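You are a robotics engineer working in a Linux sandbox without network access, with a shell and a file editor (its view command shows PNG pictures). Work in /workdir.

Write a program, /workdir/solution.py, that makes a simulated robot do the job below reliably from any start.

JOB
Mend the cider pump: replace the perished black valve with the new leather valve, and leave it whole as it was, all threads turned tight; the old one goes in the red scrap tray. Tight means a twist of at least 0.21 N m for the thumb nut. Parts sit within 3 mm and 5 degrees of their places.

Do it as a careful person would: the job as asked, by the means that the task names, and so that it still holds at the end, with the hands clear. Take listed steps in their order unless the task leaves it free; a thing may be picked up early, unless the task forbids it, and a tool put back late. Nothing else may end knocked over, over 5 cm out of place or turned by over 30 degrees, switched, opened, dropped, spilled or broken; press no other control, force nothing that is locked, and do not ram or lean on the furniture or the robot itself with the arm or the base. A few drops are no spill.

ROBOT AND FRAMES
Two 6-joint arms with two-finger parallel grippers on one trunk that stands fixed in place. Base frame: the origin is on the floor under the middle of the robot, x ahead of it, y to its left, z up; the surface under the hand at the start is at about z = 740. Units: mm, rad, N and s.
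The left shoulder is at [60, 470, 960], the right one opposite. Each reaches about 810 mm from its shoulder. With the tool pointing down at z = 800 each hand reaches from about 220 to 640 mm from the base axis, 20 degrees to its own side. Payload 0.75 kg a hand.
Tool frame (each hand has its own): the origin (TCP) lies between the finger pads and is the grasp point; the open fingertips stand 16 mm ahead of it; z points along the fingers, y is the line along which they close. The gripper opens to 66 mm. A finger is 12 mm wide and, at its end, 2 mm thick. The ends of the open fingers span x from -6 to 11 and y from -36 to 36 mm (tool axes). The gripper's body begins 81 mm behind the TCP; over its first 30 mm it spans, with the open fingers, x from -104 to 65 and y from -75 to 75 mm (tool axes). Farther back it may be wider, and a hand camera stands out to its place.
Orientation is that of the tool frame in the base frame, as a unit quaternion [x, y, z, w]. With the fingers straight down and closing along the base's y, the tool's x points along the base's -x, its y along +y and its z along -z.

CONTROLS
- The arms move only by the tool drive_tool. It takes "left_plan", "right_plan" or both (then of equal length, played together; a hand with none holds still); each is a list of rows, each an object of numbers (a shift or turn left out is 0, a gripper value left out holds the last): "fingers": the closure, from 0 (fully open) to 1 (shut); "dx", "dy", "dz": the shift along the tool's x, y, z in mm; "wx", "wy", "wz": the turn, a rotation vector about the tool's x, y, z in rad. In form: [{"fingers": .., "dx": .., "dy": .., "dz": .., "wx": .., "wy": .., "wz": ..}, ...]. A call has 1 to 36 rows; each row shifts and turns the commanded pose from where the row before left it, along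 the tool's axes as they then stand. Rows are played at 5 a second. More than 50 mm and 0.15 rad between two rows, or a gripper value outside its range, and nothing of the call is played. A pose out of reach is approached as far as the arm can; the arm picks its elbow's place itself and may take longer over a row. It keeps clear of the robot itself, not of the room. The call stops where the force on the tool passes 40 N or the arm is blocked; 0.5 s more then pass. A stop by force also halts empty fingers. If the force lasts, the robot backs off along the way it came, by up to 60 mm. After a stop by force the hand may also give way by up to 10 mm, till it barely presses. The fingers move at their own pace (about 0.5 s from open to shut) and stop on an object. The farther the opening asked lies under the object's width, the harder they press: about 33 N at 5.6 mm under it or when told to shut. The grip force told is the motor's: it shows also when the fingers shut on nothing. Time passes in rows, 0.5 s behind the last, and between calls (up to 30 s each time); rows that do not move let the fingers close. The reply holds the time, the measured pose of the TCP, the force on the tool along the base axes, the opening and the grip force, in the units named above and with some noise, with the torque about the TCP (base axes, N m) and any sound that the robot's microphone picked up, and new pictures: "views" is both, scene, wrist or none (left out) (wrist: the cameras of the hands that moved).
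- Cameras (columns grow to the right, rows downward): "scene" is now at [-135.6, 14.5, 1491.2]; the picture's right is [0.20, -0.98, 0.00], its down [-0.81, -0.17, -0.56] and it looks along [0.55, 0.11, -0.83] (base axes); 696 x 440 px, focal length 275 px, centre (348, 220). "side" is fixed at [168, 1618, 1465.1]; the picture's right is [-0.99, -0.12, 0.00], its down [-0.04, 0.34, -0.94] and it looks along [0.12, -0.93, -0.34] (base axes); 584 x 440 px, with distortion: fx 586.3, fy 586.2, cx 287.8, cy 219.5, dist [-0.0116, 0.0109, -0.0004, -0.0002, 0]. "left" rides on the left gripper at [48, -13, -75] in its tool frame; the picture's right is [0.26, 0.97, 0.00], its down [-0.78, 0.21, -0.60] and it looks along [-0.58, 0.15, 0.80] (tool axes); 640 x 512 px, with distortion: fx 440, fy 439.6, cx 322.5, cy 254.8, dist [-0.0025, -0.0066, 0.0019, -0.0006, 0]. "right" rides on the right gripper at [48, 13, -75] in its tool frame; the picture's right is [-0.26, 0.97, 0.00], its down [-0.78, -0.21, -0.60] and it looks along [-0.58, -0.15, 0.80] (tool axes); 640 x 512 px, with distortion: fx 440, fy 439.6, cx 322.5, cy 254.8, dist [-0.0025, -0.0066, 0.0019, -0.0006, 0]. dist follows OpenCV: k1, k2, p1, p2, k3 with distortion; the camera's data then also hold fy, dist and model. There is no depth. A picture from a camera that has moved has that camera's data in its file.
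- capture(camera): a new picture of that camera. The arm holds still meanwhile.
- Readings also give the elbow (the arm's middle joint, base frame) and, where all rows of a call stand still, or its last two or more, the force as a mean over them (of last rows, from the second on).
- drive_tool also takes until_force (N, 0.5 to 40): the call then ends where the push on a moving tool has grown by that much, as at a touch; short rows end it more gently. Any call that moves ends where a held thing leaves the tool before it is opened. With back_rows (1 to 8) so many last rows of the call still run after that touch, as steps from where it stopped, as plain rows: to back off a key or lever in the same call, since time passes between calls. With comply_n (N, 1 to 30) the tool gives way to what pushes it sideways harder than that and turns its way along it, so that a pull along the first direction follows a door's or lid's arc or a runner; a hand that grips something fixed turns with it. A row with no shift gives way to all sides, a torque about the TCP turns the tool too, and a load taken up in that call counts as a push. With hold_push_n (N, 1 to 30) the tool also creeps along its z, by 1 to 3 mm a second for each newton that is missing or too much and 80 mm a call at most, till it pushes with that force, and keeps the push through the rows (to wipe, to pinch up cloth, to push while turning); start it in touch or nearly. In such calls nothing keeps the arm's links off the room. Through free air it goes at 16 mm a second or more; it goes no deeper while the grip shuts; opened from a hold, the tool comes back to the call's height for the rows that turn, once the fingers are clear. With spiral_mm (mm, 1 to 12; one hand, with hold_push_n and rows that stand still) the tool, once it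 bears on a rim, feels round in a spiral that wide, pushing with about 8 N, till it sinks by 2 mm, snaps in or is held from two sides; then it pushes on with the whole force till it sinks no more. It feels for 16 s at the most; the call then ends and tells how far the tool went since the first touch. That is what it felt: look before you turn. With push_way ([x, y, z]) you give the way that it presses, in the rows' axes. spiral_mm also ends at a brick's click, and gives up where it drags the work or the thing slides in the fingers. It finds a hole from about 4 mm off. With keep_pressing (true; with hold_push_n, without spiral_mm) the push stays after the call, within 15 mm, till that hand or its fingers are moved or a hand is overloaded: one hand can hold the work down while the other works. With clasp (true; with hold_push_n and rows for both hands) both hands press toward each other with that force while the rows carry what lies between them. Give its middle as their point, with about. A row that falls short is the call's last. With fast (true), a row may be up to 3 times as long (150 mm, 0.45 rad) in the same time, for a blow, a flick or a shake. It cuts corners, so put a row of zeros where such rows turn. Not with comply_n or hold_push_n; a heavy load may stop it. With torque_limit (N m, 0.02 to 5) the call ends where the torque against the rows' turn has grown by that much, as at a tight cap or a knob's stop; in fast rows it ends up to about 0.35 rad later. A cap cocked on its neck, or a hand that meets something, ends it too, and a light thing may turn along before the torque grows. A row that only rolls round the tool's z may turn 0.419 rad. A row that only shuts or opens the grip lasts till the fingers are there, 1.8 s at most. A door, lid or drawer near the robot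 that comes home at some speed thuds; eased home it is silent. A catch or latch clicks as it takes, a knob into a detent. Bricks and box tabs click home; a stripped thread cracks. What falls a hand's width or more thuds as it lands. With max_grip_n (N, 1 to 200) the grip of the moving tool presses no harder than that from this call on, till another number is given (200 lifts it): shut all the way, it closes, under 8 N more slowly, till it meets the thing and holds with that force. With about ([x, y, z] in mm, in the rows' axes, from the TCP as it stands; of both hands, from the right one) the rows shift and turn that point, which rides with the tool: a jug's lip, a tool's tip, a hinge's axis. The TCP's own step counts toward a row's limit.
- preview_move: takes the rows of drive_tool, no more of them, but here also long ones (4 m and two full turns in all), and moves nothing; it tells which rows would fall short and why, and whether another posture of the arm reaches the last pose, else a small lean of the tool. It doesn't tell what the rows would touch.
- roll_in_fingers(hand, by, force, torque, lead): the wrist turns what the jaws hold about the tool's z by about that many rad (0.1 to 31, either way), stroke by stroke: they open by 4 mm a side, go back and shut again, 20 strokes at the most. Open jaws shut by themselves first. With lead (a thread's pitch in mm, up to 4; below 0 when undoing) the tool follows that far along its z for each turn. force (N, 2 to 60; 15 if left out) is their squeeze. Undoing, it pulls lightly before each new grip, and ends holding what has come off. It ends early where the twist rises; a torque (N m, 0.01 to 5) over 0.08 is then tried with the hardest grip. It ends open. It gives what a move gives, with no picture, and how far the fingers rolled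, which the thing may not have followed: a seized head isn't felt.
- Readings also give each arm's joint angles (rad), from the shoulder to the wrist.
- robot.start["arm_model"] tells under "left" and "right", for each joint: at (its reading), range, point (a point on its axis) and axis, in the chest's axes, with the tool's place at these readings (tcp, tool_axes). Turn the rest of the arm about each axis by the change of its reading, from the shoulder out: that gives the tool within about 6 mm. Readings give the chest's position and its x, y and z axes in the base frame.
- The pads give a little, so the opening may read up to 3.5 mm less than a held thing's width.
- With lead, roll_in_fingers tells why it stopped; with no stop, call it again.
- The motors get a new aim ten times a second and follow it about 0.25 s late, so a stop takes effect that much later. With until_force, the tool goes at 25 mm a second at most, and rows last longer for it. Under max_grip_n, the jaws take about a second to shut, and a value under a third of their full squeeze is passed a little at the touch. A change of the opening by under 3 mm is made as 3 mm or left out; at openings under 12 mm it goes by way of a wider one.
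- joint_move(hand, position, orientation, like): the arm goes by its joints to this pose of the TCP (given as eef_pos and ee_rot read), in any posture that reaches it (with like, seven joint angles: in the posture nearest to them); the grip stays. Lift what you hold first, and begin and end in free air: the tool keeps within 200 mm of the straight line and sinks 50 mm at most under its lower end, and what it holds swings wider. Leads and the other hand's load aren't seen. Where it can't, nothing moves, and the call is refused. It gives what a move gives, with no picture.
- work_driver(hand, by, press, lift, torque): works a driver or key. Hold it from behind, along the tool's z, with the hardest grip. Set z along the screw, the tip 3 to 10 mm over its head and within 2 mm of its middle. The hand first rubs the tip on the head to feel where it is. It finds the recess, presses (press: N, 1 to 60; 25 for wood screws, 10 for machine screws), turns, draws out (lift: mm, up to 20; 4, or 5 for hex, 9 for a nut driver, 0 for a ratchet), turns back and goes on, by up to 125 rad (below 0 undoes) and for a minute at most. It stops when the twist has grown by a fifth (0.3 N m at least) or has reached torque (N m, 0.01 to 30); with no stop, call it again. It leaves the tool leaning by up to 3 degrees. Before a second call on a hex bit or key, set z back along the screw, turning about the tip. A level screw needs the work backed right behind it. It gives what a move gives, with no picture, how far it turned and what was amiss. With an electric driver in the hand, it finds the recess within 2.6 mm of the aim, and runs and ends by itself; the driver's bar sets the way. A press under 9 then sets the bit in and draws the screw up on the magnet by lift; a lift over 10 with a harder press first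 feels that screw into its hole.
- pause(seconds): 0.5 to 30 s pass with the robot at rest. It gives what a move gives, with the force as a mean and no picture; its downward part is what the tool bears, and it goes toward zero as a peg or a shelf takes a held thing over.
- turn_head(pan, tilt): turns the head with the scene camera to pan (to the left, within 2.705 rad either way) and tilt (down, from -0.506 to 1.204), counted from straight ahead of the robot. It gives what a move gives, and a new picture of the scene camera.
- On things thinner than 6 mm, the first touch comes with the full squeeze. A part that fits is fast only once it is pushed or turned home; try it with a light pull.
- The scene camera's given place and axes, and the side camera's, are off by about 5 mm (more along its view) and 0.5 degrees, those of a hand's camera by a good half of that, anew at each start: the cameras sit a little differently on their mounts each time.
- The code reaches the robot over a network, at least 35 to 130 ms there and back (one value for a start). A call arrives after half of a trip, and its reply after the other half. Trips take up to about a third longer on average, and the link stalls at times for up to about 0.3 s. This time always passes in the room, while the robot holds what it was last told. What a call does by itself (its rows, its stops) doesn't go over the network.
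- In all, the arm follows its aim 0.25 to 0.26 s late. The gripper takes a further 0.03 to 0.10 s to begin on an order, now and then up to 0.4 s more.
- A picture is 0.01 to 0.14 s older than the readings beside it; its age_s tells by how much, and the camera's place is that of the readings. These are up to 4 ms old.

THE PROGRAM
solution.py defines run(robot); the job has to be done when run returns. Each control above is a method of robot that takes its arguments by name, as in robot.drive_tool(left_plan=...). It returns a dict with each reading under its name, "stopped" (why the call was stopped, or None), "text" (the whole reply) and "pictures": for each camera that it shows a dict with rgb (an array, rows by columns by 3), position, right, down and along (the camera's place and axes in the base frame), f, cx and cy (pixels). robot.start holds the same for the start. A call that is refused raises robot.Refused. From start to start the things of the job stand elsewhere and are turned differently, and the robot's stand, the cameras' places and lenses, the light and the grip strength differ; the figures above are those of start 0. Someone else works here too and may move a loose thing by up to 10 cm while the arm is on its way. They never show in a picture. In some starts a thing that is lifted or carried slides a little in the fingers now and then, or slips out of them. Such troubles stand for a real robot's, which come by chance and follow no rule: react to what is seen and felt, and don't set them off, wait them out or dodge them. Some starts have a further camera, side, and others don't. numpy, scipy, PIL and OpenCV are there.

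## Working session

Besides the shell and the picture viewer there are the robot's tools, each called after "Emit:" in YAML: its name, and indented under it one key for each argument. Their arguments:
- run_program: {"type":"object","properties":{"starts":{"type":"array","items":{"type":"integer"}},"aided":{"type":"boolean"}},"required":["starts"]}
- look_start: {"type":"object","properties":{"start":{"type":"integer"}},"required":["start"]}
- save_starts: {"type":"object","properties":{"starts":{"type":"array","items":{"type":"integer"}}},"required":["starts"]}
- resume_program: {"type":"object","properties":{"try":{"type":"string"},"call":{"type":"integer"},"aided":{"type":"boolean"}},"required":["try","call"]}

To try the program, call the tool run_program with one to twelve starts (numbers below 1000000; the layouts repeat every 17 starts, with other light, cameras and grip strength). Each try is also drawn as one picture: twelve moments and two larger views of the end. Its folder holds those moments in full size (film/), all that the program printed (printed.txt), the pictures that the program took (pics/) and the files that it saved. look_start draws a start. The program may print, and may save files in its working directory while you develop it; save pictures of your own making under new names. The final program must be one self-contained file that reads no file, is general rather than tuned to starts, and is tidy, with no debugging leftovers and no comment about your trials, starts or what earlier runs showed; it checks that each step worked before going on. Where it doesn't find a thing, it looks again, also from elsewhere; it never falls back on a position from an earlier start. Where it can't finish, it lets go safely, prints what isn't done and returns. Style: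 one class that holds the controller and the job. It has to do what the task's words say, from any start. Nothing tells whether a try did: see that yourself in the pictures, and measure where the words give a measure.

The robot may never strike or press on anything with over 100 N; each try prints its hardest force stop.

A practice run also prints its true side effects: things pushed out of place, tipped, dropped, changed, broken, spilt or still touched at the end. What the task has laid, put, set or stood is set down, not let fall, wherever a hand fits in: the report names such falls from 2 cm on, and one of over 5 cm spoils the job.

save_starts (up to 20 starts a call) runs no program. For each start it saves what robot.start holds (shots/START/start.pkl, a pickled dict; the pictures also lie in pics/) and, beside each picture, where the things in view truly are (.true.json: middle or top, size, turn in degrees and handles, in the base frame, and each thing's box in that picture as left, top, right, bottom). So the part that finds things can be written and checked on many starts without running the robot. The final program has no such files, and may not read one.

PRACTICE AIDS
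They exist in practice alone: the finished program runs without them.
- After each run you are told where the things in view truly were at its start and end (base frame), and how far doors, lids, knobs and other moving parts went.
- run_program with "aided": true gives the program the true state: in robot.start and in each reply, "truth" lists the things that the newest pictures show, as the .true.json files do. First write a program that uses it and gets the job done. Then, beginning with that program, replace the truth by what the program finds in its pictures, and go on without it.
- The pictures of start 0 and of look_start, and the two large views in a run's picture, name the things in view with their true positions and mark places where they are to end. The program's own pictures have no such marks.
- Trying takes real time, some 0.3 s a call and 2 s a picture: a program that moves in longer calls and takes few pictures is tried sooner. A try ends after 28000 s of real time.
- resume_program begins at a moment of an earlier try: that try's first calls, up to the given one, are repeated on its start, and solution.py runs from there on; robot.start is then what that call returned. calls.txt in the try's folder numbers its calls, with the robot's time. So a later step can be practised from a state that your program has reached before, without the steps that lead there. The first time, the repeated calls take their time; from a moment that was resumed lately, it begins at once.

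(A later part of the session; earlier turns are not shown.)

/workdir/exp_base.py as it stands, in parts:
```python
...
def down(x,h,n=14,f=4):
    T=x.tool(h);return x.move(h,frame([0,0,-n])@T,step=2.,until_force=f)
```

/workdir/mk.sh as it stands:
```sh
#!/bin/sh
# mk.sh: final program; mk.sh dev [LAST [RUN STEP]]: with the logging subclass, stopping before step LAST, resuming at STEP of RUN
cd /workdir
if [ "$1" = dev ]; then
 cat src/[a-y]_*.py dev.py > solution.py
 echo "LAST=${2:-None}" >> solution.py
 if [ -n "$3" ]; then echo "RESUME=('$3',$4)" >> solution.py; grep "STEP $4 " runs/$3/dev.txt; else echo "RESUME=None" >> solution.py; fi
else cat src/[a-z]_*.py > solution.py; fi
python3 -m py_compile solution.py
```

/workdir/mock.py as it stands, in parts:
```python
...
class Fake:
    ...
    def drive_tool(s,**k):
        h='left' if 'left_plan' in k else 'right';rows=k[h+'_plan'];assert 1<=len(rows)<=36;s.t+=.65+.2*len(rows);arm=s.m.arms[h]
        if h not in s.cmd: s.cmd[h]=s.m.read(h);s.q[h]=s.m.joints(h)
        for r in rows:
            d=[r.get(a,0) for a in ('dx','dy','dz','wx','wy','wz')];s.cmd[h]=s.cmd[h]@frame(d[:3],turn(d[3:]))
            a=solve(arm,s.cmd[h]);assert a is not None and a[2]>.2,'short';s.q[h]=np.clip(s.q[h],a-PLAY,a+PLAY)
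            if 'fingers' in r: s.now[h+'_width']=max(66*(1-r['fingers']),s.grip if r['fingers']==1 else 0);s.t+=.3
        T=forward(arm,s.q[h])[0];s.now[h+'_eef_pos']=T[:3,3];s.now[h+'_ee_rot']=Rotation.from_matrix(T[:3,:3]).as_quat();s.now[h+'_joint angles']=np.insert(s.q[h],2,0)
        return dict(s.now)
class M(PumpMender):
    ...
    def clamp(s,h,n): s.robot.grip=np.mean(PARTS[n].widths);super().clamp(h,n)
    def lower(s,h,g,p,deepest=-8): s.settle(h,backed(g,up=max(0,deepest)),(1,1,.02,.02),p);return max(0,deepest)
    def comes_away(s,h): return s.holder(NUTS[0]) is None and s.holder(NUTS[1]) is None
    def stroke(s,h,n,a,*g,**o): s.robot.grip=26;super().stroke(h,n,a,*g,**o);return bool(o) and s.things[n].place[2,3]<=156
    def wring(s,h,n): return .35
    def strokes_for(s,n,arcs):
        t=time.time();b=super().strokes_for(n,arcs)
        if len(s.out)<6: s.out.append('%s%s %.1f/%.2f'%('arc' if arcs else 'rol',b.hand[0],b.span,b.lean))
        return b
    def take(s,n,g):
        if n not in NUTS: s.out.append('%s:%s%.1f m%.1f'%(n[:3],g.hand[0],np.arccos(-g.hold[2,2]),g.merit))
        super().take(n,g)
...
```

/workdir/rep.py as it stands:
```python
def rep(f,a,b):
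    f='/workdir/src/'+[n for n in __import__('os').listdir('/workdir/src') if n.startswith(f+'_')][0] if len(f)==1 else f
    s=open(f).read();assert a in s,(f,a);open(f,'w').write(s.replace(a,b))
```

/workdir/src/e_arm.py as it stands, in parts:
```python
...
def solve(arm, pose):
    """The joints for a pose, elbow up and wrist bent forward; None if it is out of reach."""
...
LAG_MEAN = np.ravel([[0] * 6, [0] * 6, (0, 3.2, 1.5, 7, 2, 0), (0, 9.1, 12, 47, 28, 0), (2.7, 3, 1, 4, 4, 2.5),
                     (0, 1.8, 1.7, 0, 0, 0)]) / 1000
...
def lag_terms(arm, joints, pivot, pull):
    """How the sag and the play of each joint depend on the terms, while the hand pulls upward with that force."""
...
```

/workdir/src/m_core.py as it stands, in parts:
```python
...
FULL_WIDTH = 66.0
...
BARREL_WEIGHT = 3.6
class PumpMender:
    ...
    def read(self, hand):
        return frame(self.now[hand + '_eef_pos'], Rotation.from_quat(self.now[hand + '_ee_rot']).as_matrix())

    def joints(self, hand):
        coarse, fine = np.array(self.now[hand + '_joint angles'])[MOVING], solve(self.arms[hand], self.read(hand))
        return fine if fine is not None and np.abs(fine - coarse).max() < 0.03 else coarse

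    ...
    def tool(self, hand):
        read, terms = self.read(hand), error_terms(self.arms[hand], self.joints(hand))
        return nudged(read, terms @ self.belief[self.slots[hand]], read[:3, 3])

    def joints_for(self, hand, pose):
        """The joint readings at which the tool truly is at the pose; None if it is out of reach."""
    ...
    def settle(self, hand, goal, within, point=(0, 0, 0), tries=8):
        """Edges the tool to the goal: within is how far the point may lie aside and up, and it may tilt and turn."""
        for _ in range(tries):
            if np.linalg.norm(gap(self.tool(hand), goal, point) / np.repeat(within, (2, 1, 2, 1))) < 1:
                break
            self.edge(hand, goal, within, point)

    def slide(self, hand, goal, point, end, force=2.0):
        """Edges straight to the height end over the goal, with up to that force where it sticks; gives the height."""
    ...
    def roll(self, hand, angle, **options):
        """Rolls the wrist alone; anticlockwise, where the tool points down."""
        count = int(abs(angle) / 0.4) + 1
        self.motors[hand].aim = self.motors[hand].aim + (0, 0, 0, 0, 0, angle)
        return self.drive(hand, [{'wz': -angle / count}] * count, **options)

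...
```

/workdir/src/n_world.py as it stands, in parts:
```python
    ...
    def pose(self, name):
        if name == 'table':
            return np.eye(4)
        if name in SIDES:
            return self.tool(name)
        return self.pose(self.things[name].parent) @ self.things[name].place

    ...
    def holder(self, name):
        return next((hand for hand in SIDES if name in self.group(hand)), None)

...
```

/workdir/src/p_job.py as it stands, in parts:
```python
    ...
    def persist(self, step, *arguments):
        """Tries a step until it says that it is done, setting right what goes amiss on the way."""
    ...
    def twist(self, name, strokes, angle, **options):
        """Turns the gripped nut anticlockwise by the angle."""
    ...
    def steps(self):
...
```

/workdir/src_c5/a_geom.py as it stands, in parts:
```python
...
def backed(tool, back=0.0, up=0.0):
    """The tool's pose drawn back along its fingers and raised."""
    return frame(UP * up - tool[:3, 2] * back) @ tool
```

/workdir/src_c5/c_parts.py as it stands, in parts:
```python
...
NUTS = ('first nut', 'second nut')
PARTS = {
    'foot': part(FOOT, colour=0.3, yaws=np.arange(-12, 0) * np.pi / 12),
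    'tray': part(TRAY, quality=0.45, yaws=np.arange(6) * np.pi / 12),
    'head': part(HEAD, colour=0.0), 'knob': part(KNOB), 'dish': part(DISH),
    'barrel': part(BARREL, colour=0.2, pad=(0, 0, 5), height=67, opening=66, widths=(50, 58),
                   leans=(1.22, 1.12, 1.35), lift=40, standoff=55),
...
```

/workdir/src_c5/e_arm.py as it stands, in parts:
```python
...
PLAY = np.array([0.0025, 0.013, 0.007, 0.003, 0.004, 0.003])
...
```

```bash
cd /workdir && cat src/d_view.py
```

```text
# ---------------------------------------------------------------- pictures

def make_view(picture, pose):
    """An undistorted picture whose camera stands at the pose (axes: right, down, along)."""
    focal = np.array([picture['f'], picture.get('fy', picture['f'])], float)
    centre = np.array([picture['cx'], picture['cy']], float)
    rgb = np.ascontiguousarray(picture['rgb'][..., :3])
    if picture.get('dist') is not None:
        lens = np.array([[focal[0], 0, centre[0]], [0, focal[1], centre[1]], [0, 0, 1]])
        rgb = cv2.undistort(rgb, lens, np.array(picture['dist'], float))
    tone = cv2.GaussianBlur(16 * np.sqrt(rgb.astype(np.float32)), (0, 0), 0.7)
    free = np.zeros(rgb.shape[:2], bool)
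    free[5:-5, 5:-5] = True
    return Record(rgb=rgb, tone=tone, focal=focal, centre=centre, pose=pose, free=free, clues=None)


def camera_pose(picture):
    axes = np.column_stack([picture['right'], picture['down'], picture['along']])
    return frame(picture['position'], Rotation.from_matrix(axes).as_matrix())


def project(view, points):
    seen = apply(inverse(view.pose), points)
    return seen[..., :2] / np.maximum(seen[..., 2:], 1.0) * view.focal + view.centre


def rays_of(view, pixels):
    flat = (np.asarray(pixels, float) - view.centre) / view.focal
    return np.concatenate([flat, np.ones(flat.shape[:-1] + (1,))], -1) @ view.pose[:3, :3].T


def on_level(view, pixels, z):
    rays, eye = rays_of(view, pixels), view.pose[:3, 3]
    return eye + rays * (z - eye[2]) / np.minimum(rays[..., 2:], -1e-3)


def pick(image, pixels):
    column = np.clip(np.rint(pixels[..., 0]).astype(int), 0, image.shape[1] - 1)
    row = np.clip(np.rint(pixels[..., 1]).astype(int), 0, image.shape[0] - 1)
    return image[row, column]


def image_normals(view, points, tangents):
    pixels = project(view, points)
    along = unit(project(view, points + 0.1 * tangents) - pixels)
    return pixels, np.column_stack([along[:, 1], -along[:, 0]])


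def profiles(image, pixels, normals, offsets):
    """The picture's values along each normal, averaged a little across it."""
    total = 0
    for side in (-1.5, 0.0, 1.5):
        at = (pixels + side * normals[:, ::-1] * (1, -1))[:, None] + offsets[None, :, None] * normals[:, None]
        at = at.astype(np.float32)
        total = total + cv2.remap(image, at[..., 0], at[..., 1], cv2.INTER_LINEAR,
                                  borderMode=cv2.BORDER_REPLICATE)
    return total / 3


def best_peak(strength, score, offsets):
    """For each row the offset, between samples, of the peak of strength with the best score."""
    peak = (strength[:, 1:-1] >= strength[:, 2:]) & (strength[:, 1:-1] > strength[:, :-2])
    score = score[:, 1:-1] * peak
    rows, at = np.arange(len(score)), score.argmax(1) + 1
    a, b, c = strength[rows, at - 1], strength[rows, at], strength[rows, at + 1]
    shift = np.clip(0.5 * (a - c) / (a - 2 * b + c - 1e-6), -1, 1) * (offsets[1] - offsets[0])
    return offsets[at] + shift, b * (score.max(1) > 0)


# ---------------------------------------------------------------- the fingers, as the hand camera sees them

FINGER_BACK, FINGER_TIP_BACK = (-26.15, 6.65, -50.0), (-2.07, -0.07, 16.34)
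FINGER_TIP_FRONT, FINGER_FRONT = (8.14, 0.02, 16.52), (17.05, 22.3, -30.0)
FINGER_TIP_OUTER = (8.14, 1.38, 16.06)
FINGER_ROOT = [(22, 7, -42), (22, 60, -42), (-26, 7, -50), (-26, 60, -50), (20, 7, -64), (20, 60, -64)]


def finger_points(points, width, side):
    return (np.array(points, float) + (0, width / 2, 0)) * (1, side, 1)


def calibrate(picture, mount, width):
    """The hand camera's pose in the tool frame, from the straight edges of the open fingers."""
    points, tangents = [], []
    for side in (-1, 1):
        corner = FINGER_TIP_OUTER if side * mount[1, 3] > 0 else FINGER_TIP_FRONT
        for ends, span in (((FINGER_BACK, FINGER_TIP_BACK), (0.1, 0.95, 30)),
                           ((FINGER_TIP_BACK, FINGER_TIP_FRONT), (0.2, 0.8, 12)),
                           ((corner, FINGER_FRONT), (0.06, 0.7, 25))):
            a, b = finger_points(ends, width, side)
            points.append(a + np.linspace(*span)[:, None] * (b - a))
            tangents.append(np.tile(unit(b - a) * side, (span[2], 1)))
    points, tangents = np.vstack(points), np.vstack(tangents)
    view = make_view(picture, mount)
    bright = cv2.GaussianBlur(view.rgb.astype(np.float32), (0, 0), 0.8).max(2)
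    spread = np.array([3, 3, 3, 0.004, 0.004, 0.004])
    step = np.zeros(6)
    for reach in (45, 30, 20, 12, 6, 3):
        view.pose = nudged(mount, step, mount[:3, 3])
        pixels, normals = image_normals(view, points, tangents)
        offsets = np.arange(-reach - 4, reach + 4.1, 0.5)
        values = profiles(bright, pixels, normals, offsets)
        rise = values[:, 8:-4] - values[:, 4:-8]
        shift, strength = best_peak(rise, rise * (values[:, :-12] < 70), offsets[6:-6])
        good = (strength > 15) & pick(view.free, pixels)
        found = pixels + shift[:, None] * normals

        def misfit(trial):
            view.pose = nudged(mount, trial, mount[:3, 3])
            return np.r_[((project(view, points) - found) * normals).sum(1)[good], trial / spread]

        step = least_squares(misfit, step, loss='cauchy', f_scale=max(1, reach / 5), x_scale=spread).x
    return nudged(mount, step, mount[:3, 3]), np.sum(np.abs(misfit(step)[:-6]) < 1.2) / len(points)


def mask_fingers(view, mount, width):
    """Marks the fingers' share of a hand camera's picture as not free."""
    tool_view = Record(pose=mount, focal=view.focal, centre=view.centre)
    mask = np.zeros(view.free.shape, np.uint8)
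    blade = [FINGER_BACK, FINGER_TIP_BACK, FINGER_TIP_FRONT, FINGER_TIP_OUTER, FINGER_FRONT, (-29, 7.4, -58),
             (20, 29, -45), (18, 7, -58)]
    for side in (-1, 1):
        for piece in (blade, FINGER_ROOT):
            corners = project(tool_view, finger_points(piece, width, side))
            cv2.fillConvexPoly(mask, cv2.convexHull(np.rint(corners).astype(np.int32)), 1)
    view.free &= cv2.dilate(mask, np.ones((9, 9), np.uint8)) == 0


# ---------------------------------------------------------------- fitting a part's outline to a picture

def visible_outline(view, solids, pose, others, pixel_spacing):
    eye = view.pose[:3, 3]
    middle = apply(pose, middle_of(solids))
    spacing = pixel_spacing * np.linalg.norm(middle - eye) / view.focal[0]
    points, tangents = outline(solids, apply(inverse(pose), eye), spacing)
    keep = pick(view.free, project(view, apply(pose, points)))
    points, tangents = points[keep], tangents[keep]
    rays = apply(pose, points) - eye
    depth, _ = cast([(solids, pose)] + list(others), eye, rays)
    keep = (1 - depth) * np.linalg.norm(rays, axis=1) < 0.8
    return points[keep], tangents[keep]


def refine(view, solids, pose, guess, spread, others, reaches):
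    """Draws the outline onto the picture's edges; spread is how far the pose may stray from the guess."""
    middle = middle_of(solids)
    result = Record(pose=pose, quality=0.0, count=0, weight=np.diag(spread ** -2.0))
    for reach in reaches:
        points, tangents = visible_outline(view, solids, pose, others, 5.0)
        if len(points) < 15:
            return Record(pose=pose, quality=0.0, count=0, weight=result.weight)
        pixels, normals = image_normals(view, apply(pose, points), tangents @ pose[:3, :3].T)
        offsets = np.arange(-reach - 1.5, reach + 1.6, 0.5)
        values = profiles(view.tone, pixels, normals, offsets)
        rise = np.linalg.norm(values[:, 2:] - values[:, :-2], axis=2)
        offsets = offsets[1:-1]
        shift, strength = best_peak(rise, np.minimum(rise, 25) * np.exp(-(offsets / reach) ** 2), offsets)
        found, trust = pixels + shift[:, None] * normals, np.clip((strength - 3) / 9, 0, 1)
        for _ in range(3):
            spots, pivot = apply(pose, points), apply(pose, middle)
            here = project(view, spots)
            error = ((found - here) * normals).sum(1)
            slope = np.column_stack([((project(view, spots + 0.01 * axis) - here) * normals).sum(1) / 0.01
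                                     for axis in np.eye(3)])
            slope = np.hstack([slope, np.cross(spots - pivot, slope)])
            share = 0.25 * trust / (1 + (error / max(0.8, reach / 3)) ** 2)
            weight = slope.T @ (slope * share[:, None]) + np.diag(spread ** -2.0)
            stray = np.r_[pivot - apply(guess, middle), turn_of(pose @ inverse(guess))]
            pose = nudged(pose, np.linalg.solve(weight, slope.T @ (share * error) - stray / spread ** 2), pivot)
        near = np.abs(error) < np.maximum(1.5, 0.55 * view.focal[0] / apply(inverse(view.pose), spots)[:, 2])
        result = Record(pose=pose, quality=float(np.mean(trust * near)), count=len(points), weight=weight)
    return result


# For each stuff that has a colour of its own: log(green / red), log(blue / green), and how far each may stray.
HUES = {GREEN: (0.25, -0.18, 0.22, 0.2), COPPER: (-0.65, -0.42, 0.25, 0.2), BRASS: (-0.34, -0.66, 0.25, 0.22),
        LEATHER: (-0.3, -0.45, 0.14, 0.1), RED: (-0.9, -0.11, 0.4, 0.2)}
EDGE_WAYS = 8


def clues(view):
    """Maps from 0 to 1 of the edges in each of their ways, followed by one for the colour of each stuff."""
    if view.clues is None:
        soft = cv2.GaussianBlur(view.tone, (0, 0), 1.8)
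        across, down = cv2.Sobel(soft, -1, 1, 0) / 40, cv2.Sobel(soft, -1, 0, 1) / 40
        edges = np.stack([np.minimum(np.linalg.norm(across * np.cos(way) + down * np.sin(way), axis=2), 1)
                          for way in np.arange(EDGE_WAYS) * np.pi / EDGE_WAYS], -1)
        edges = np.maximum(edges - 0.6 * np.roll(edges, EDGE_WAYS // 2, -1), 0)
        rgb = (soft / 16) ** 2 + 6
        u, v = np.log(rgb[..., 1] / rgb[..., 0]), np.log(rgb[..., 2] / rgb[..., 1])
        colours = np.zeros(u.shape + (RUBBER + 1,), np.float32)
        for stuff, (u0, v0, du, dv) in HUES.items():
            colours[..., stuff] = np.clip(2 - 2 * np.hypot((u - u0) / du, (v - v0) / dv), 0, 1)
        colours[..., RUBBER] = np.clip((110 - rgb.max(2)) / 40, 0, 1)
        view.clues = np.where(view.free[..., None], np.dstack([edges, colours]), 0.1).astype(np.float32)
    return view.clues


def probes(view, solids, pose, others):
    """The points at which a part should show edges and colours, with the clue and the share of each."""
    eye = view.pose[:3, 3]
    points, tangents = visible_outline(view, solids, pose, others, 7.0)
    _, normals = image_normals(view, apply(pose, points), tangents @ pose[:3, :3].T)
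    ways = np.rint(np.arctan2(normals[:, 1], normals[:, 0]) * EDGE_WAYS / np.pi).astype(int) % EDGE_WAYS
    corners = project(view, apply(pose, skin(solids, 40)))
    low, high = np.maximum(corners.min(0), 0), np.minimum(corners.max(0), view.rgb.shape[1::-1])
    pixels = np.stack(np.meshgrid(*np.linspace(low, high, 24).T), -1).reshape(-1, 2)
    rays = rays_of(view, pixels[pick(view.free, pixels)])
    depth, stuff = cast([(solids, pose)], eye, rays)
    keep = (depth < cast(others, eye, rays)[0]) & np.isin(stuff, [*HUES, RUBBER])
    shares = np.r_[np.full(len(ways), 1 / max(len(ways), 1)), np.full(keep.sum(), 0.6 / max(keep.sum(), 1))]
    return (np.vstack([apply(pose, points), eye + rays[keep] * depth[keep, None]]),
            np.r_[ways, EDGE_WAYS + stuff[keep]], shares)


def agreement(view, pixels, layers, shares):
    maps = clues(view)
    columns = np.clip(np.rint(pixels[..., 0]).astype(int), 0, maps.shape[1] - 1)
    rows = np.clip(np.rint(pixels[..., 1]).astype(int), 0, maps.shape[0] - 1)
    return maps[rows, columns, layers] @ shares


def scan(view, solids, yaws, count):
    """The poses on the table at which a standing part best explains the picture, best first."""
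    clues(view)
    whole = Record(**{**vars(view), 'free': np.ones((1, 1), bool)})
    size = np.ptp(skin(solids, 40)[:, 0])
    pitch, found = 50 + size / 2, []
    for x in np.arange(BENCH[0][0] + pitch / 2, BENCH[0][1] + pitch / 2, pitch):
        for y in np.arange(BENCH[1][0] + pitch / 2, BENCH[1][1] + pitch / 2, pitch):
            depth = apply(inverse(view.pose), (x, y, TABLE))[2]
            beside = np.abs(project(view, (x, y, TABLE)) - view.centre) - view.centre
            if not 60 < depth < 750 or beside.max() * depth / view.focal[0] > pitch / 2:
                continue
            steps = np.linspace(-pitch / 2, pitch / 2, min(41, int(pitch / max(size / 30, depth / 180)) + 2))
            shifts = np.stack(np.meshgrid(steps, steps, [0.0]), -1).reshape(-1, 1, 3)
            for yaw in yaws:
                points, layers, shares = probes(whole, solids, standing(x, y, TABLE, yaw), ())
                score = agreement(view, project(view, points + shifts), layers, shares)
                found.append((score.max(), frame(shifts[score.argmax(), 0]) @ standing(x, y, TABLE, yaw)))
    return [pose for _, pose in sorted(found, key=lambda item: -item[0])[:count]]


def likely_shifts(view, solids, pose, others, reach, count):
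    """The shifts in the picture, up to reach pixels, at which the part meets most clues."""
    points, layers, shares = probes(view, solids, pose, others)
    if len(points) < 10:
        return []
    pixels, steps = project(view, points), np.arange(-(reach // 3), reach // 3 + 1) * 3.0
    shifts = np.stack(np.meshgrid(steps, steps), -1)
    score = agreement(view, pixels + shifts[:, :, None], layers, shares)
    peaks = np.argwhere(score >= cv2.dilate(score, np.ones((5, 5), np.uint8)))
    return [shifts[row, column] for row, column in peaks[np.argsort(-score[tuple(peaks.T)])[:count]]]


def fit(view, solids, guess, spread, others=(), reach=0, tries=3):
    """The pose of a part near the guess, searched up to reach pixels away, and how well it fits."""
    spread = np.array(spread, float)
    starts = [guess]
    middle = apply(guess, middle_of(solids))
    depth = apply(inverse(view.pose), middle)[2]
    for shift in likely_shifts(view, solids, guess, others, reach, tries) if reach else []:
        starts.append(frame(view.pose[:3, :2] @ (shift * depth / view.focal)) @ guess)
    rough = [refine(view, solids, start, guess, spread, others, (10, 8, 6, 4)) for start in starts]
    most = max(1, max(result.count for result in rough))
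    best = max(rough, key=lambda result: result.quality * np.sqrt(result.count / most))
    best = refine(view, solids, best.pose, guess, spread, others, (5, 4, 3, 2.5))
    points, layers, _ = probes(view, solids, best.pose, others)
    coloured = layers >= EDGE_WAYS
    best.colour = agreement(view, project(view, points), layers, coloured / coloured.sum()) if coloured.any() else 1.0
    return best
```

```bash
cd /workdir && python3 - <<'E'
s=open('mock.py').read()
s=s.replace("""a=solve(arm,s.cmd[h]);assert a is not None and a[2]>.2,'short';s.q[h]=np.clip(s.q[h],a-PLAY,a+PLAY)""",
"""a=solve(arm,s.cmd[h]);assert a is not None and a[2]>.2,'short %s'%a
            sag,play=lag_terms(arm,s.q[h],s.m.motors[h].pivot,BARREL_WEIGHT*(s.m.holder('barrel')==h));a=a-sag@LAG_MEAN;play=play@LAG_MEAN;s.q[h]=np.clip(s.q[h],a-play,a+play)""")
s=s.replace("""    def lower(s,h,g,p,deepest=-8): s.settle(h,backed(g,up=max(0,deepest)),(1,1,.02,.02),p);return max(0,deepest)
""","""    def slide(s,h,g,p,end,force=2):
        r=super().slide(h,g,p,max(0,end),force)
        if abs(r-max(0,end))>2: s.out.append('slide!%.0f/%.0f'%(r,end))
        return r
""")
s=s.replace("""    def stroke(s,h,n,a,*g,**o): s.robot.grip=26;super().stroke(h,n,a,*g,**o);return bool(o) and s.things[n].place[2,3]<=156
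    def wring(s,h,n): return .35
    def strokes_for(s,n,arcs):
        t=time.time();b=super().strokes_for(n,arcs)
        if len(s.out)<6: s.out.append('%s%s %.1f/%.2f'%('arc' if arcs else 'rol',b.hand[0],b.span,b.lean))
        return b
""","""    def twist(s,n,k,a,**o): s.robot.grip=26;super().twist(n,k,a,**o);return bool(o) and s.things[n].place[2,3]<=156
    def wring(s,n,k): super().wring(n,k);return .45
    def strokes_for(s,n,rolls=True):
        b=super().strokes_for(n,rolls)
        if len(s.out)<2 or not rolls: s.out.append('%s%s %.1f/%.2f'%('arc' if b.arcs else 'rol',b.hand[0],b.span,b.lean))
        return b
""")
s=s.replace("""if n not in NUTS: s.out.append('%s:%s%.1f m%.1f'%(n[:3],g.hand[0],np.arccos(-g.hold[2,2]),g.merit))""",
"""s.out.append('%s:%s%.1f m%.1f q3=%.1f'%(n[:3],g.hand[0],np.arccos(-g.hold[2,2]),g.merit,s.joints_for(g.hand,s.pose(n)@g.hold)[2]))""")
open('mock.py','w').write(s)
E
export OMP_NUM_THREADS=1; (timeout 500 python3 mock.py 0 9 1 > /tmp/m1.txt 2>&1 &) ; timeout 500 python3 mock.py 8 3 16 > /tmp/m2.txt 2>&1; sleep 5; cat /tmp/m1.txt /tmp/m2.txt
```

```text
Traceback (most recent call last):
  File "/workdir/mock.py", line 78, in <module>
    for st in m.steps(): m.persist(*st[1:])
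                         ~~~~~~~~~^^^^^^^^^
  File "<string>", line 1422, in persist
  File "<string>", line 1591, in unscrew
  File "<string>", line 1568, in spin
  File "<string>", line 1544, in recentre
  File "<string>", line 1324, in centre
  File "<string>", line 967, in settle
  File "<string>", line 959, in edge
  File "<string>", line 894, in send
  File "<string>", line 881, in drive
  File "/workdir/mock.py", line 26, in drive_tool
    a=solve(arm,s.cmd[h]);assert a is not None and a[2]>.2,'short %s'%a
                                 ^^^^^^^^^^^^^^^^^^^^^^^^^
AssertionError: short None
0 [391.  52.] -109 FAIL take off the second nut: AssertionError('short None') sim 395 cpu 7 views 22 roll 1.2/0.00 >(445,240)
9 [377. 117.] -83 OK sim 977 cpu 38 views 84 roll 1.2/0.00 >(445,320) >(349,320) bar:r1.1 m0.9 q3=1.1 >(349,-320) gua:l0.8 m0.9 q3=1.8 >(285,280) old:r0.8 m0.9 q3=1.1 new:l0.6 m1.0 q3=2.1 gua:l0.8 m0.9 q3=2.1 bar:r1.1 m0.9 q3=1.8 sec:l0.0 m1.0 q3=2.2 fir:l0.0 m1.0 q3=1.8
/workdir/mock.py:57: RuntimeWarning: invalid value encountered in arccos
  s.out.append('%s:%s%.1f m%.1f q3=%.1f'%(n[:3],g.hand[0],np.arccos(-g.hold[2,2]),g.merit,s.joints_for(g.hand,s.pose(n)@g.hold)[2]))
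8 [413.  61.] -77 OK sim 1279 cpu 39 views 145 roll 1.3/0.00 >(381,240) >(445,-160) bar:r1.2 m0.9 q3=1.2 >(285,-240) gua:l0.8 m1.0 q3=1.4 >(285,240) old:r0.6 m1.0 q3=1.1 new:l0.6 m1.0 q3=1.7 gua:l0.8 m0.9 q3=2.1 bar:r1.2 m0.9 q3=1.5 sec:r0.2 m1.0 q3=1.6 fir:lnan m1.0 q3=1.9
Traceback (most recent call last):
  File "/workdir/mock.py", line 78, in <module>
    for st in m.steps(): m.persist(*st[1:])
                         ~~~~~~~~~^^^^^^^^^
  File "<string>", line 1422, in persist
  File "<string>", line 1591, in unscrew
  File "<string>", line 1568, in spin
  File "<string>", line 1544, in recentre
  File "<string>", line 1324, in centre
  File "<string>", line 967, in settle
  File "<string>", line 959, in edge
  File "<string>", line 894, in send
  File "<string>", line 881, in drive
  File "/workdir/mock.py", line 26, in drive_tool
    a=solve(arm,s.cmd[h]);assert a is not None and a[2]>.2,'short %s'%a
                                 ^^^^^^^^^^^^^^^^^^^^^^^^^
AssertionError: short None
3 [403. -72.] -61 FAIL take off the first nut: AssertionError('short None') sim 308 cpu 4 views 14 rolr 1.2/0.00
Traceback (most recent call last):
  File "/workdir/mock.py", line 78, in <module>
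    for st in m.steps(): m.persist(*st[1:])
                         ~~~~~~~~~^^^^^^^^^
  File "<string>", line 1422, in persist
  File "<string>", line 1591, in unscrew
  File "<string>", line 1568, in spin
  File "<string>", line 1544, in recentre
  File "<string>", line 1324, in centre
  File "<string>", line 967, in settle
  File "<string>", line 959, in edge
  File "<string>", line 894, in send
  File "<string>", line 881, in drive
  File "/workdir/mock.py", line 26, in drive_tool
    a=solve(arm,s.cmd[h]);assert a is not None and a[2]>.2,'short %s'%a
                                 ^^^^^^^^^^^^^^^^^^^^^^^^^
AssertionError: short None
16 [309.  69.] -130 FAIL take off the second nut: AssertionError('short None') sim 469 cpu 7 views 23 roll 1.2/0.00 >(445,200)
```

```bash
cd /workdir && cat > /tmp/d1.py <<'E'
import sys;sys.argv=['x']
exec(open('/workdir/mock.py').read().split("if __name__")[0])
np.set_printoptions(precision=3)
class D(M):
    def drive(s,h,rows,**o):
        try: r=super().drive(h,rows,**o)
        finally: L.append((h,len(rows),s.motors[h].aim.copy(),s.joints(h),s.motors[h].lag[:12]*1000,list(rows[0])[:1]))
        return r
L=[]
m=D(3)
try:
    for st in m.steps(): m.persist(*st[1:])
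except AssertionError:
    for l in L[-40:]: print(l[0],l[1],l[5],l[2],(l[2]-l[3])*1000,l[4].round())
E
OMP_NUM_THREADS=1 python3 /tmp/d1.py
```

```text
right 7 ['fingers'] [ 0.957  0.729  0.881 -0.016  1.515 -1.673] [   -2.088   -24.68     -0.04    -46.573    -5.931 -1479.767] [ 1088. -1654.  3001.    -6.   -15.     1.     0.    -0.     1.   -11.   -10.    -0.]
right 4 ['wz'] [ 0.957  0.729  0.881 -0.016  1.515 -0.473] [ -2.002 -24.728   0.043 -47.215  -6.604 915.21 ] [ 1088. -1654.  3001.    -6.   -15.     1.     0.    -0.     1.   -11.   -10.    -0.]
right 7 ['fingers'] [ 0.957  0.729  0.881 -0.016  1.515 -1.673] [   -2.088   -24.68     -0.04    -46.573    -5.931 -1479.767] [ 1088. -1654.  3001.    -6.   -15.     1.     0.    -0.     1.   -11.   -10.    -0.]
right 4 ['wz'] [ 0.957  0.729  0.881 -0.016  1.515 -0.473] [ -2.002 -24.728   0.043 -47.215  -6.604 915.21 ] [ 1088. -1654.  3001.    -6.   -15.     1.     0.    -0.     1.   -11.   -10.    -0.]
right 7 ['fingers'] [ 0.957  0.729  0.881 -0.016  1.515 -1.673] [   -2.088   -24.68     -0.04    -46.573    -5.931 -1479.767] [ 1088. -1654.  3001.    -6.   -15.     1.     0.    -0.     1.   -11.   -10.    -0.]
right 4 ['wz'] [ 0.957  0.729  0.881 -0.016  1.515 -0.473] [ -2.002 -24.728   0.043 -47.215  -6.604 915.21 ] [ 1088. -1654.  3001.    -6.   -15.     1.     0.    -0.     1.   -11.   -10.    -0.]
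right 7 ['fingers'] [ 0.957  0.729  0.881 -0.016  1.515 -1.673] [   -2.088   -24.68     -0.04    -46.573    -5.931 -1479.767] [ 1088. -1654.  3001.    -6.   -15.     1.     0.    -0.     1.   -11.   -10.    -0.]
right 4 ['wz'] [ 0.957  0.729  0.881 -0.016  1.515 -0.473] [ -2.002 -24.728   0.043 -47.215  -6.604 915.21 ] [ 1088. -1654.  3001.    -6.   -15.     1.     0.    -0.     1.   -11.   -10.    -0.]
right 1 ['fingers'] [ 0.957  0.729  0.881 -0.016  1.515 -0.473] [ -2.002 -24.728   0.043 -47.215  -6.604 915.21 ] [ 1088. -1654.  3001.    -6.   -15.     1.     0.    -0.     1.   -11.   -10.    -0.]
right 36 ['dx'] [ 0.957  0.711  0.884 -0.033  1.492  2.595] [  -4.348  -42.465   -2.814  -79.123  -13.046 4497.874] [ 1088. -1654.  3001.    -6.   -15.     1.     0.    -0.     1.   -11.   -10.    -0.]
right 27 ['dx'] [ 0.957  0.711  0.884 -0.033  1.492  2.595] [ -0.35  -42.665   0.036 -81.775 -13.053 920.955] [ 1088. -1654.  3001.    -6.   -15.     1.     0.    -0.     1.   -11.   -10.    -0.]
right 9 ['dx'] [ 0.955  0.704  0.88  -0.017  1.499  2.353] [  1.347 -50.093  12.318 -87.02  -34.001 925.815] [ 1192. -1595.  2929.    -6.   -15.     1.     0.    -1.    -2.    -1.    -1.     0.]
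right 10 ['dx'] [0.926 0.724 0.88  0.052 1.501 2.266] [ -16.062  -84.349  125.394  -33.62  -122.555  900.722] [ 1267. -1575.  2864.    -6.   -15.     1.     0.    -2.    -2.    -1.    -1.     0.]
right 10 ['dx'] [0.936 0.735 0.822 0.02  1.556 2.257] [-12.897 -73.762  92.916 -48.016 -80.823 904.736] [ 1395. -1942.  2730.    -7.   -15.    -0.    -3.    -1.    -1.    -1.    -1.     0.]
right 10 ['dx'] [0.943 0.745 0.802 0.    1.575 2.259] [ -9.876 -64.004  53.222 -48.549 -44.202 906.687] [ 1432. -1989.  2774.    -7.   -15.    -0.    -3.    -2.    -1.    -3.    -1.     0.]
right 10 ['dx'] [0.93  0.74  0.809 0.028 1.568 2.253] [-18.099 -75.069 109.12  -35.079 -92.188 899.808] [ 1461. -2045.  2759.    -8.   -15.    -0.    -3.    -3.    -0.    -4.    -2.     0.]
right 10 ['dx'] [0.939 0.779 0.771 0.    1.603 2.259] [-19.487 -38.822  47.881 -23.897 -30.059 897.542] [ 1556. -2326.  2562.    -8.   -15.    -1.    -5.    -3.     0.    -4.    -2.     0.]
right 10 ['dx'] [0.937 0.783 0.767 0.005 1.603 2.264] [-25.386 -40.372  46.379 -22.039 -31.933 895.444] [ 1450. -2359.  2344.    -8.   -14.    -1.    -5.    -3.     1.    -2.    -4.     0.]
right 10 ['dx'] [0.933 0.754 0.784 0.009 1.589 2.265] [-20.191 -69.408  85.467 -40.653 -62.646 899.407] [ 1445. -2551.  2193.    -9.   -14.    -2.    -6.    -3.     2.    -2.    -6.     0.]
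right 7 ['dx'] [0.94  0.785 0.705 0.031 1.636 1.362] [-18.48  -37.567  35.939 -26.5   -56.208 889.704] [ 1530. -2800.  1988.    -9.   -14.    -3.    -9.    -4.     2.    -2.    -6.     0.]
right 1 ['fingers'] [0.94  0.785 0.705 0.031 1.636 1.362] [-18.48  -37.567  35.948 -26.5   -56.208 889.704] [ 1530. -2800.  1988.    -9.   -14.    -3.    -9.    -4.     2.    -2.    -6.     0.]
right 4 ['wz'] [0.94  0.785 0.705 0.031 1.636 2.562] [ -18.611  -37.411   35.804  -27.406  -56.245 3289.477] [ 1530. -2800.  1988.    -9.   -14.    -3.    -9.    -4.     2.    -2.    -6.     0.]
right 7 ['fingers'] [0.94  0.785 0.705 0.031 1.636 1.362] [-18.688 -37.566  36.099 -26.508 -56.273 894.704] [ 1530. -2800.  1988.    -9.   -14.    -3.    -9.    -4.     2.    -2.    -6.     0.]
right 4 ['wz'] [0.94  0.785 0.705 0.031 1.636 2.562] [ -18.611  -37.411   35.804  -27.407  -56.245 3289.477] [ 1530. -2800.  1988.    -9.   -14.    -3.    -9.    -4.     2.    -2.    -6.     0.]
right 7 ['fingers'] [0.94  0.785 0.705 0.031 1.636 1.362] [-18.688 -37.566  36.099 -26.508 -56.273 894.704] [ 1530. -2800.  1988.    -9.   -14.    -3.    -9.    -4.     2.    -2.    -6.     0.]
right 4 ['wz'] [0.94  0.785 0.705 0.031 1.636 2.562] [ -18.611  -37.411   35.804  -27.407  -56.245 3289.477] [ 1530. -2800.  1988.    -9.   -14.    -3.    -9.    -4.     2.    -2.    -6.     0.]
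right 7 ['fingers'] [0.94  0.785 0.705 0.031 1.636 1.362] [-18.688 -37.566  36.099 -26.508 -56.273 894.704] [ 1530. -2800.  1988.    -9.   -14.    -3.    -9.    -4.     2.    -2.    -6.     0.]
right 4 ['wz'] [0.94  0.785 0.705 0.031 1.636 2.562] [ -18.611  -37.411   35.804  -27.407  -56.245 3289.477] [ 1530. -2800.  1988.    -9.   -14.    -3.    -9.    -4.     2.    -2.    -6.     0.]
right 7 ['fingers'] [0.94  0.785 0.705 0.031 1.636 1.362] [-18.688 -37.566  36.099 -26.508 -56.273 894.704] [ 1530. -2800.  1988.    -9.   -14.    -3.    -9.    -4.     2.    -2.    -6.     0.]
right 4 ['wz'] [0.94  0.785 0.705 0.031 1.636 2.562] [ -18.611  -37.411   35.804  -27.407  -56.245 3289.477] [ 1530. -2800.  1988.    -9.   -14.    -3.    -9.    -4.     2.    -2.    -6.     0.]
right 7 ['fingers'] [0.94  0.785 0.705 0.031 1.636 1.362] [-18.688 -37.566  36.099 -26.508 -56.273 894.704] [ 1530. -2800.  1988.    -9.   -14.    -3.    -9.    -4.     2.    -2.    -6.     0.]
right 4 ['wz'] [0.94  0.785 0.705 0.031 1.636 2.562] [ -18.611  -37.411   35.804  -27.407  -56.245 3289.477] [ 1530. -2800.  1988.    -9.   -14.    -3.    -9.    -4.     2.    -2.    -6.     0.]
right 7 ['fingers'] [0.94  0.785 0.705 0.031 1.636 1.362] [-18.688 -37.566  36.099 -26.508 -56.273 894.704] [ 1530. -2800.  1988.    -9.   -14.    -3.    -9.    -4.     2.    -2.    -6.     0.]
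right 4 ['wz'] [0.94  0.785 0.705 0.031 1.636 2.562] [ -18.611  -37.411   35.804  -27.407  -56.245 3289.477] [ 1530. -2800.  1988.    -9.   -14.    -3.    -9.    -4.     2.    -2.    -6.     0.]
right 1 ['fingers'] [0.94  0.785 0.705 0.031 1.636 2.562] [ -18.611  -37.411   35.804  -27.407  -56.245 3289.477] [ 1530. -2800.  1988.    -9.   -14.    -3.    -9.    -4.     2.    -2.    -6.     0.]
right 36 ['dx'] [ 0.942  0.696  0.882 -0.011  1.498  2.595] [  -8.209 -199.242  370.661 -120.028 -295.259 2087.683] [ 1530. -2800.  1988.    -9.   -14.    -3.    -9.    -4.     2.    -2.    -6.     0.]
right 36 ['dx'] [ 0.942  0.696  0.882 -0.011  1.498  2.595] [ -19.435 -264.26   466.919 -116.888 -361.454 3227.55 ] [ 1530. -2800.  1988.    -9.   -14.    -3.    -9.    -4.     2.    -2.    -6.     0.]
right 1 ['dx'] [ 0.942  0.696  0.882 -0.011  1.498  2.595] [ -20.105 -266.888  470.958 -116.179 -364.081 3269.99 ] [ 1530. -2800.  1988.    -9.   -14.    -3.    -9.    -4.     2.    -2.    -6.     0.]
right 27 ['dx'] [ 0.971  1.005  0.363 -0.075  1.92  -2.89 ] [   42.274   293.072  -619.388  -269.301   549.642 -2922.561] [ 1590. -3020.  1923.    -9.   -14.    -4.    -9.    -3.     1.    -2.    -4.     0.]
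right 28 ['dx'] [0.92  0.547 1.161 0.069 1.215 1.874] [  -8.535 -164.222  178.388 -124.999 -155.8   1840.932] [ 1574. -2956.  1928.    -9.   -14.    -3.    -2.    -1.     0.    -1.    -1.     0.]
```

```bash
cd /workdir && python3 - <<'E'
from rep import rep
rep('m','''    def roll(self, hand, angle, **options):
        """Rolls the wrist alone; anticlockwise, where the tool points down."""
        count = int(abs(angle) / 0.4) + 1
        self.motors[hand].aim = self.motors[hand].aim + (0, 0, 0, 0, 0, angle)
        return self.drive(hand, [{'wz': -angle / count}] * count, **options)
''','''    def roll(self, hand, angle, before=(), after=(), **options):
        """Rolls the wrist alone, between other rows; anticlockwise, where the tool points down."""
        arm, motors, count = self.arms[hand], self.motors[hand], int(abs(angle) / 0.4) + 1
        motors.aim = motors.aim - (0, 0, 0, 0, 0, angle * arm.axes[5] @ arm.tool[:3, 2])
        return self.drive(hand, [*before, *[{'wz': -angle / count}] * count, *after], **options)
''')
rep('p','''                rows = [{'wz': angle / 4}] * 4
                self.motors[hand].aim = self.motors[hand].aim - (0, 0, 0, 0, 0, angle)
                self.drive(hand, [{'fingers': 1 - (PARTS[name].opening - 2) / FULL_WIDTH}, *rows, {}, {'fingers': 1.0}])
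''','''                self.roll(hand, -angle, [{'fingers': 1 - (PARTS[name].opening - 2) / FULL_WIDTH}], [{}, {'fingers': 1.0}])
''')
E
sed -i 's/np.arccos(-g.hold\[2,2\])/np.arccos(min(1,-g.hold[2,2]))/' mock.py dev.py
export OMP_NUM_THREADS=1; (timeout 550 python3 mock.py 0 1 > /tmp/m1.txt 2>&1 &) ; timeout 550 python3 mock.py 3 16 > /tmp/m2.txt 2>&1; sleep 15; cat /tmp/m1.txt /tmp/m2.txt
```

```text
0 [391.  52.] -109 OK sim 920 cpu 34 views 82 roll 1.2/0.00 >(445,240) >(445,-320) bar:l1.2 m0.9 q3=1.9 >(285,240) gua:l0.8 m1.0 q3=1.8 >(285,160) old:r0.8 m1.0 q3=1.1 new:l0.6 m1.0 q3=2.0 gua:l0.8 m1.0 q3=1.4 bar:l1.2 m0.9 q3=1.5 sec:r0.0 m1.0 q3=1.8 fir:l0.0 m1.0 q3=1.7
1 [463.  55.] -62 OK sim 1340 cpu 35 views 155 roll 1.2/0.00 >(413,200) >(381,-200) bar:r1.2 m1.0 q3=1.4 >(381,-440) gua:l0.8 m1.0 q3=1.1 >(285,200) old:r0.6 m1.0 q3=1.1 new:l0.6 m1.0 q3=1.6 gua:l0.8 m0.9 q3=2.0 bar:r1.2 m1.0 q3=1.9 sec:r0.4 m1.0 q3=1.8 fir:l0.0 m1.0 q3=1.7
3 [403. -72.] -61 OK sim 957 cpu 41 views 88 rolr 1.2/0.00 >(285,-200) >(445,-440) bar:r1.2 m0.9 q3=2.0 >(349,-440) gua:r0.9 m1.0 q3=1.9 >(317,-320) old:r0.6 m1.0 q3=1.7 new:l0.6 m1.0 q3=2.0 >(285,80) new:r0.6 m1.0 q3=1.3 gua:r0.9 m1.0 q3=2.0 bar:r1.2 m0.9 q3=1.9 sec:r0.0 m1.0 q3=2.0 fir:r0.0 m1.0 q3=2.1
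16 [309.  69.] -130 OK sim 964 cpu 37 views 84 roll 1.2/0.00 >(445,200) >(349,-200) bar:l1.1 m1.0 q3=2.2 >(381,240) gua:r0.9 m1.0 q3=1.2 >(285,-280) old:r0.6 m1.0 q3=1.1 new:l0.6 m0.9 q3=2.1 gua:r0.8 m0.9 q3=2.0 bar:l1.1 m1.0 q3=2.2 sec:r0.0 m1.0 q3=1.9 fir:l0.0 m1.0 q3=1.6
```

```bash
cd /workdir && sh mk.sh dev None 030_start0 3 && tail -3 solution.py
```

```text
  #338 t560 === STEP 3 barrel
        print('t%.0f'%d.now['time'],' | '.join([l.strip()[:110] for l in t.split('\n') if any(k in l for k in ('RECOVER','Stopped','SOUND','Error','could not'))][:8]),'| steps done:',t.count('Done:'))
LAST=None
RESUME=('030_start0',3)
```

Emit:
resume_program:
  try: "030_start0"
  call: 338
  aided: true

```text
start 0: the program ran to its end; ended at 862 s after 241 calls; force stops 0; side effects: none; picture: runs/037_start0/film.png
truly, at the start (base frame, mm): cider pump foot middle [391.0, 52.0, 822.0], turned -109.0 degrees; new leather valve middle [450.0, 390.0, 753.0], turned -90.0 degrees; copper barrel middle [391.0, 52.0, 836.0], turned -109.0 degrees; pump plunger middle [391.0, 52.0, 875.0], turned -109.0 degrees; pump head middle [374.0, 58.0, 899.0], turned -109.0 degrees; thumb nut middle [410.0, 107.0, 905.0], turned -109.0 degrees; thumb nut middle [372.0, -3.0, 905.0], turned -109.0 degrees; plunger grip middle [391.0, 52.0, 946.0], turned -109.0 degrees; red scrap tray top [457.0, -178.0, 744.0], turned -85.0 degrees; red scrap tray middle [457.0, -178.0, 752.0], turned -85.0 degrees
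truly, at the end (base frame, mm): cider pump foot middle [389.0, 64.0, 822.0], turned -106.0 degrees; new leather valve middle [450.0, 390.0, 753.0], turned -90.0 degrees; valve guard middle [344.0, 69.0, 812.0], turned -93.0 degrees; copper barrel middle [295.0, 72.0, 791.0], turned -92.0 degrees; pump plunger middle [266.0, 73.0, 793.0], turned -91.0 degrees; pump head middle [231.0, 87.0, 775.0], turned -84.0 degrees; thumb nut middle [443.0, 243.0, 749.0], turned 34.0 degrees; thumb nut middle [377.0, 236.0, 749.0], turned 111.0 degrees; plunger grip middle [196.0, 77.0, 785.0], turned -91.0 degrees; perished black valve middle [391.0, 64.0, 791.0], turned -109.0 degrees; red scrap tray top [457.0, -178.0, 744.0], turned -85.0 degrees; white spares dish middle [450.0, 390.0, 746.0], turned -90.0 degrees; red scrap tray middle [457.0, -178.0, 752.0], turned -85.0 degrees
t862 #385 t616 RECOVER None | #408 t643 RECOVER None | #430 t669 RECOVER None | #491 t736 RECOVER None | #524 t774 RECOVER None | #532 t784 RECOVER foot | #568 t836 RECOVER foot | Stopped, as it went wrong too often with the barrel. Not done: lift off the barrel, plunger and head; take out | steps done: 0
```

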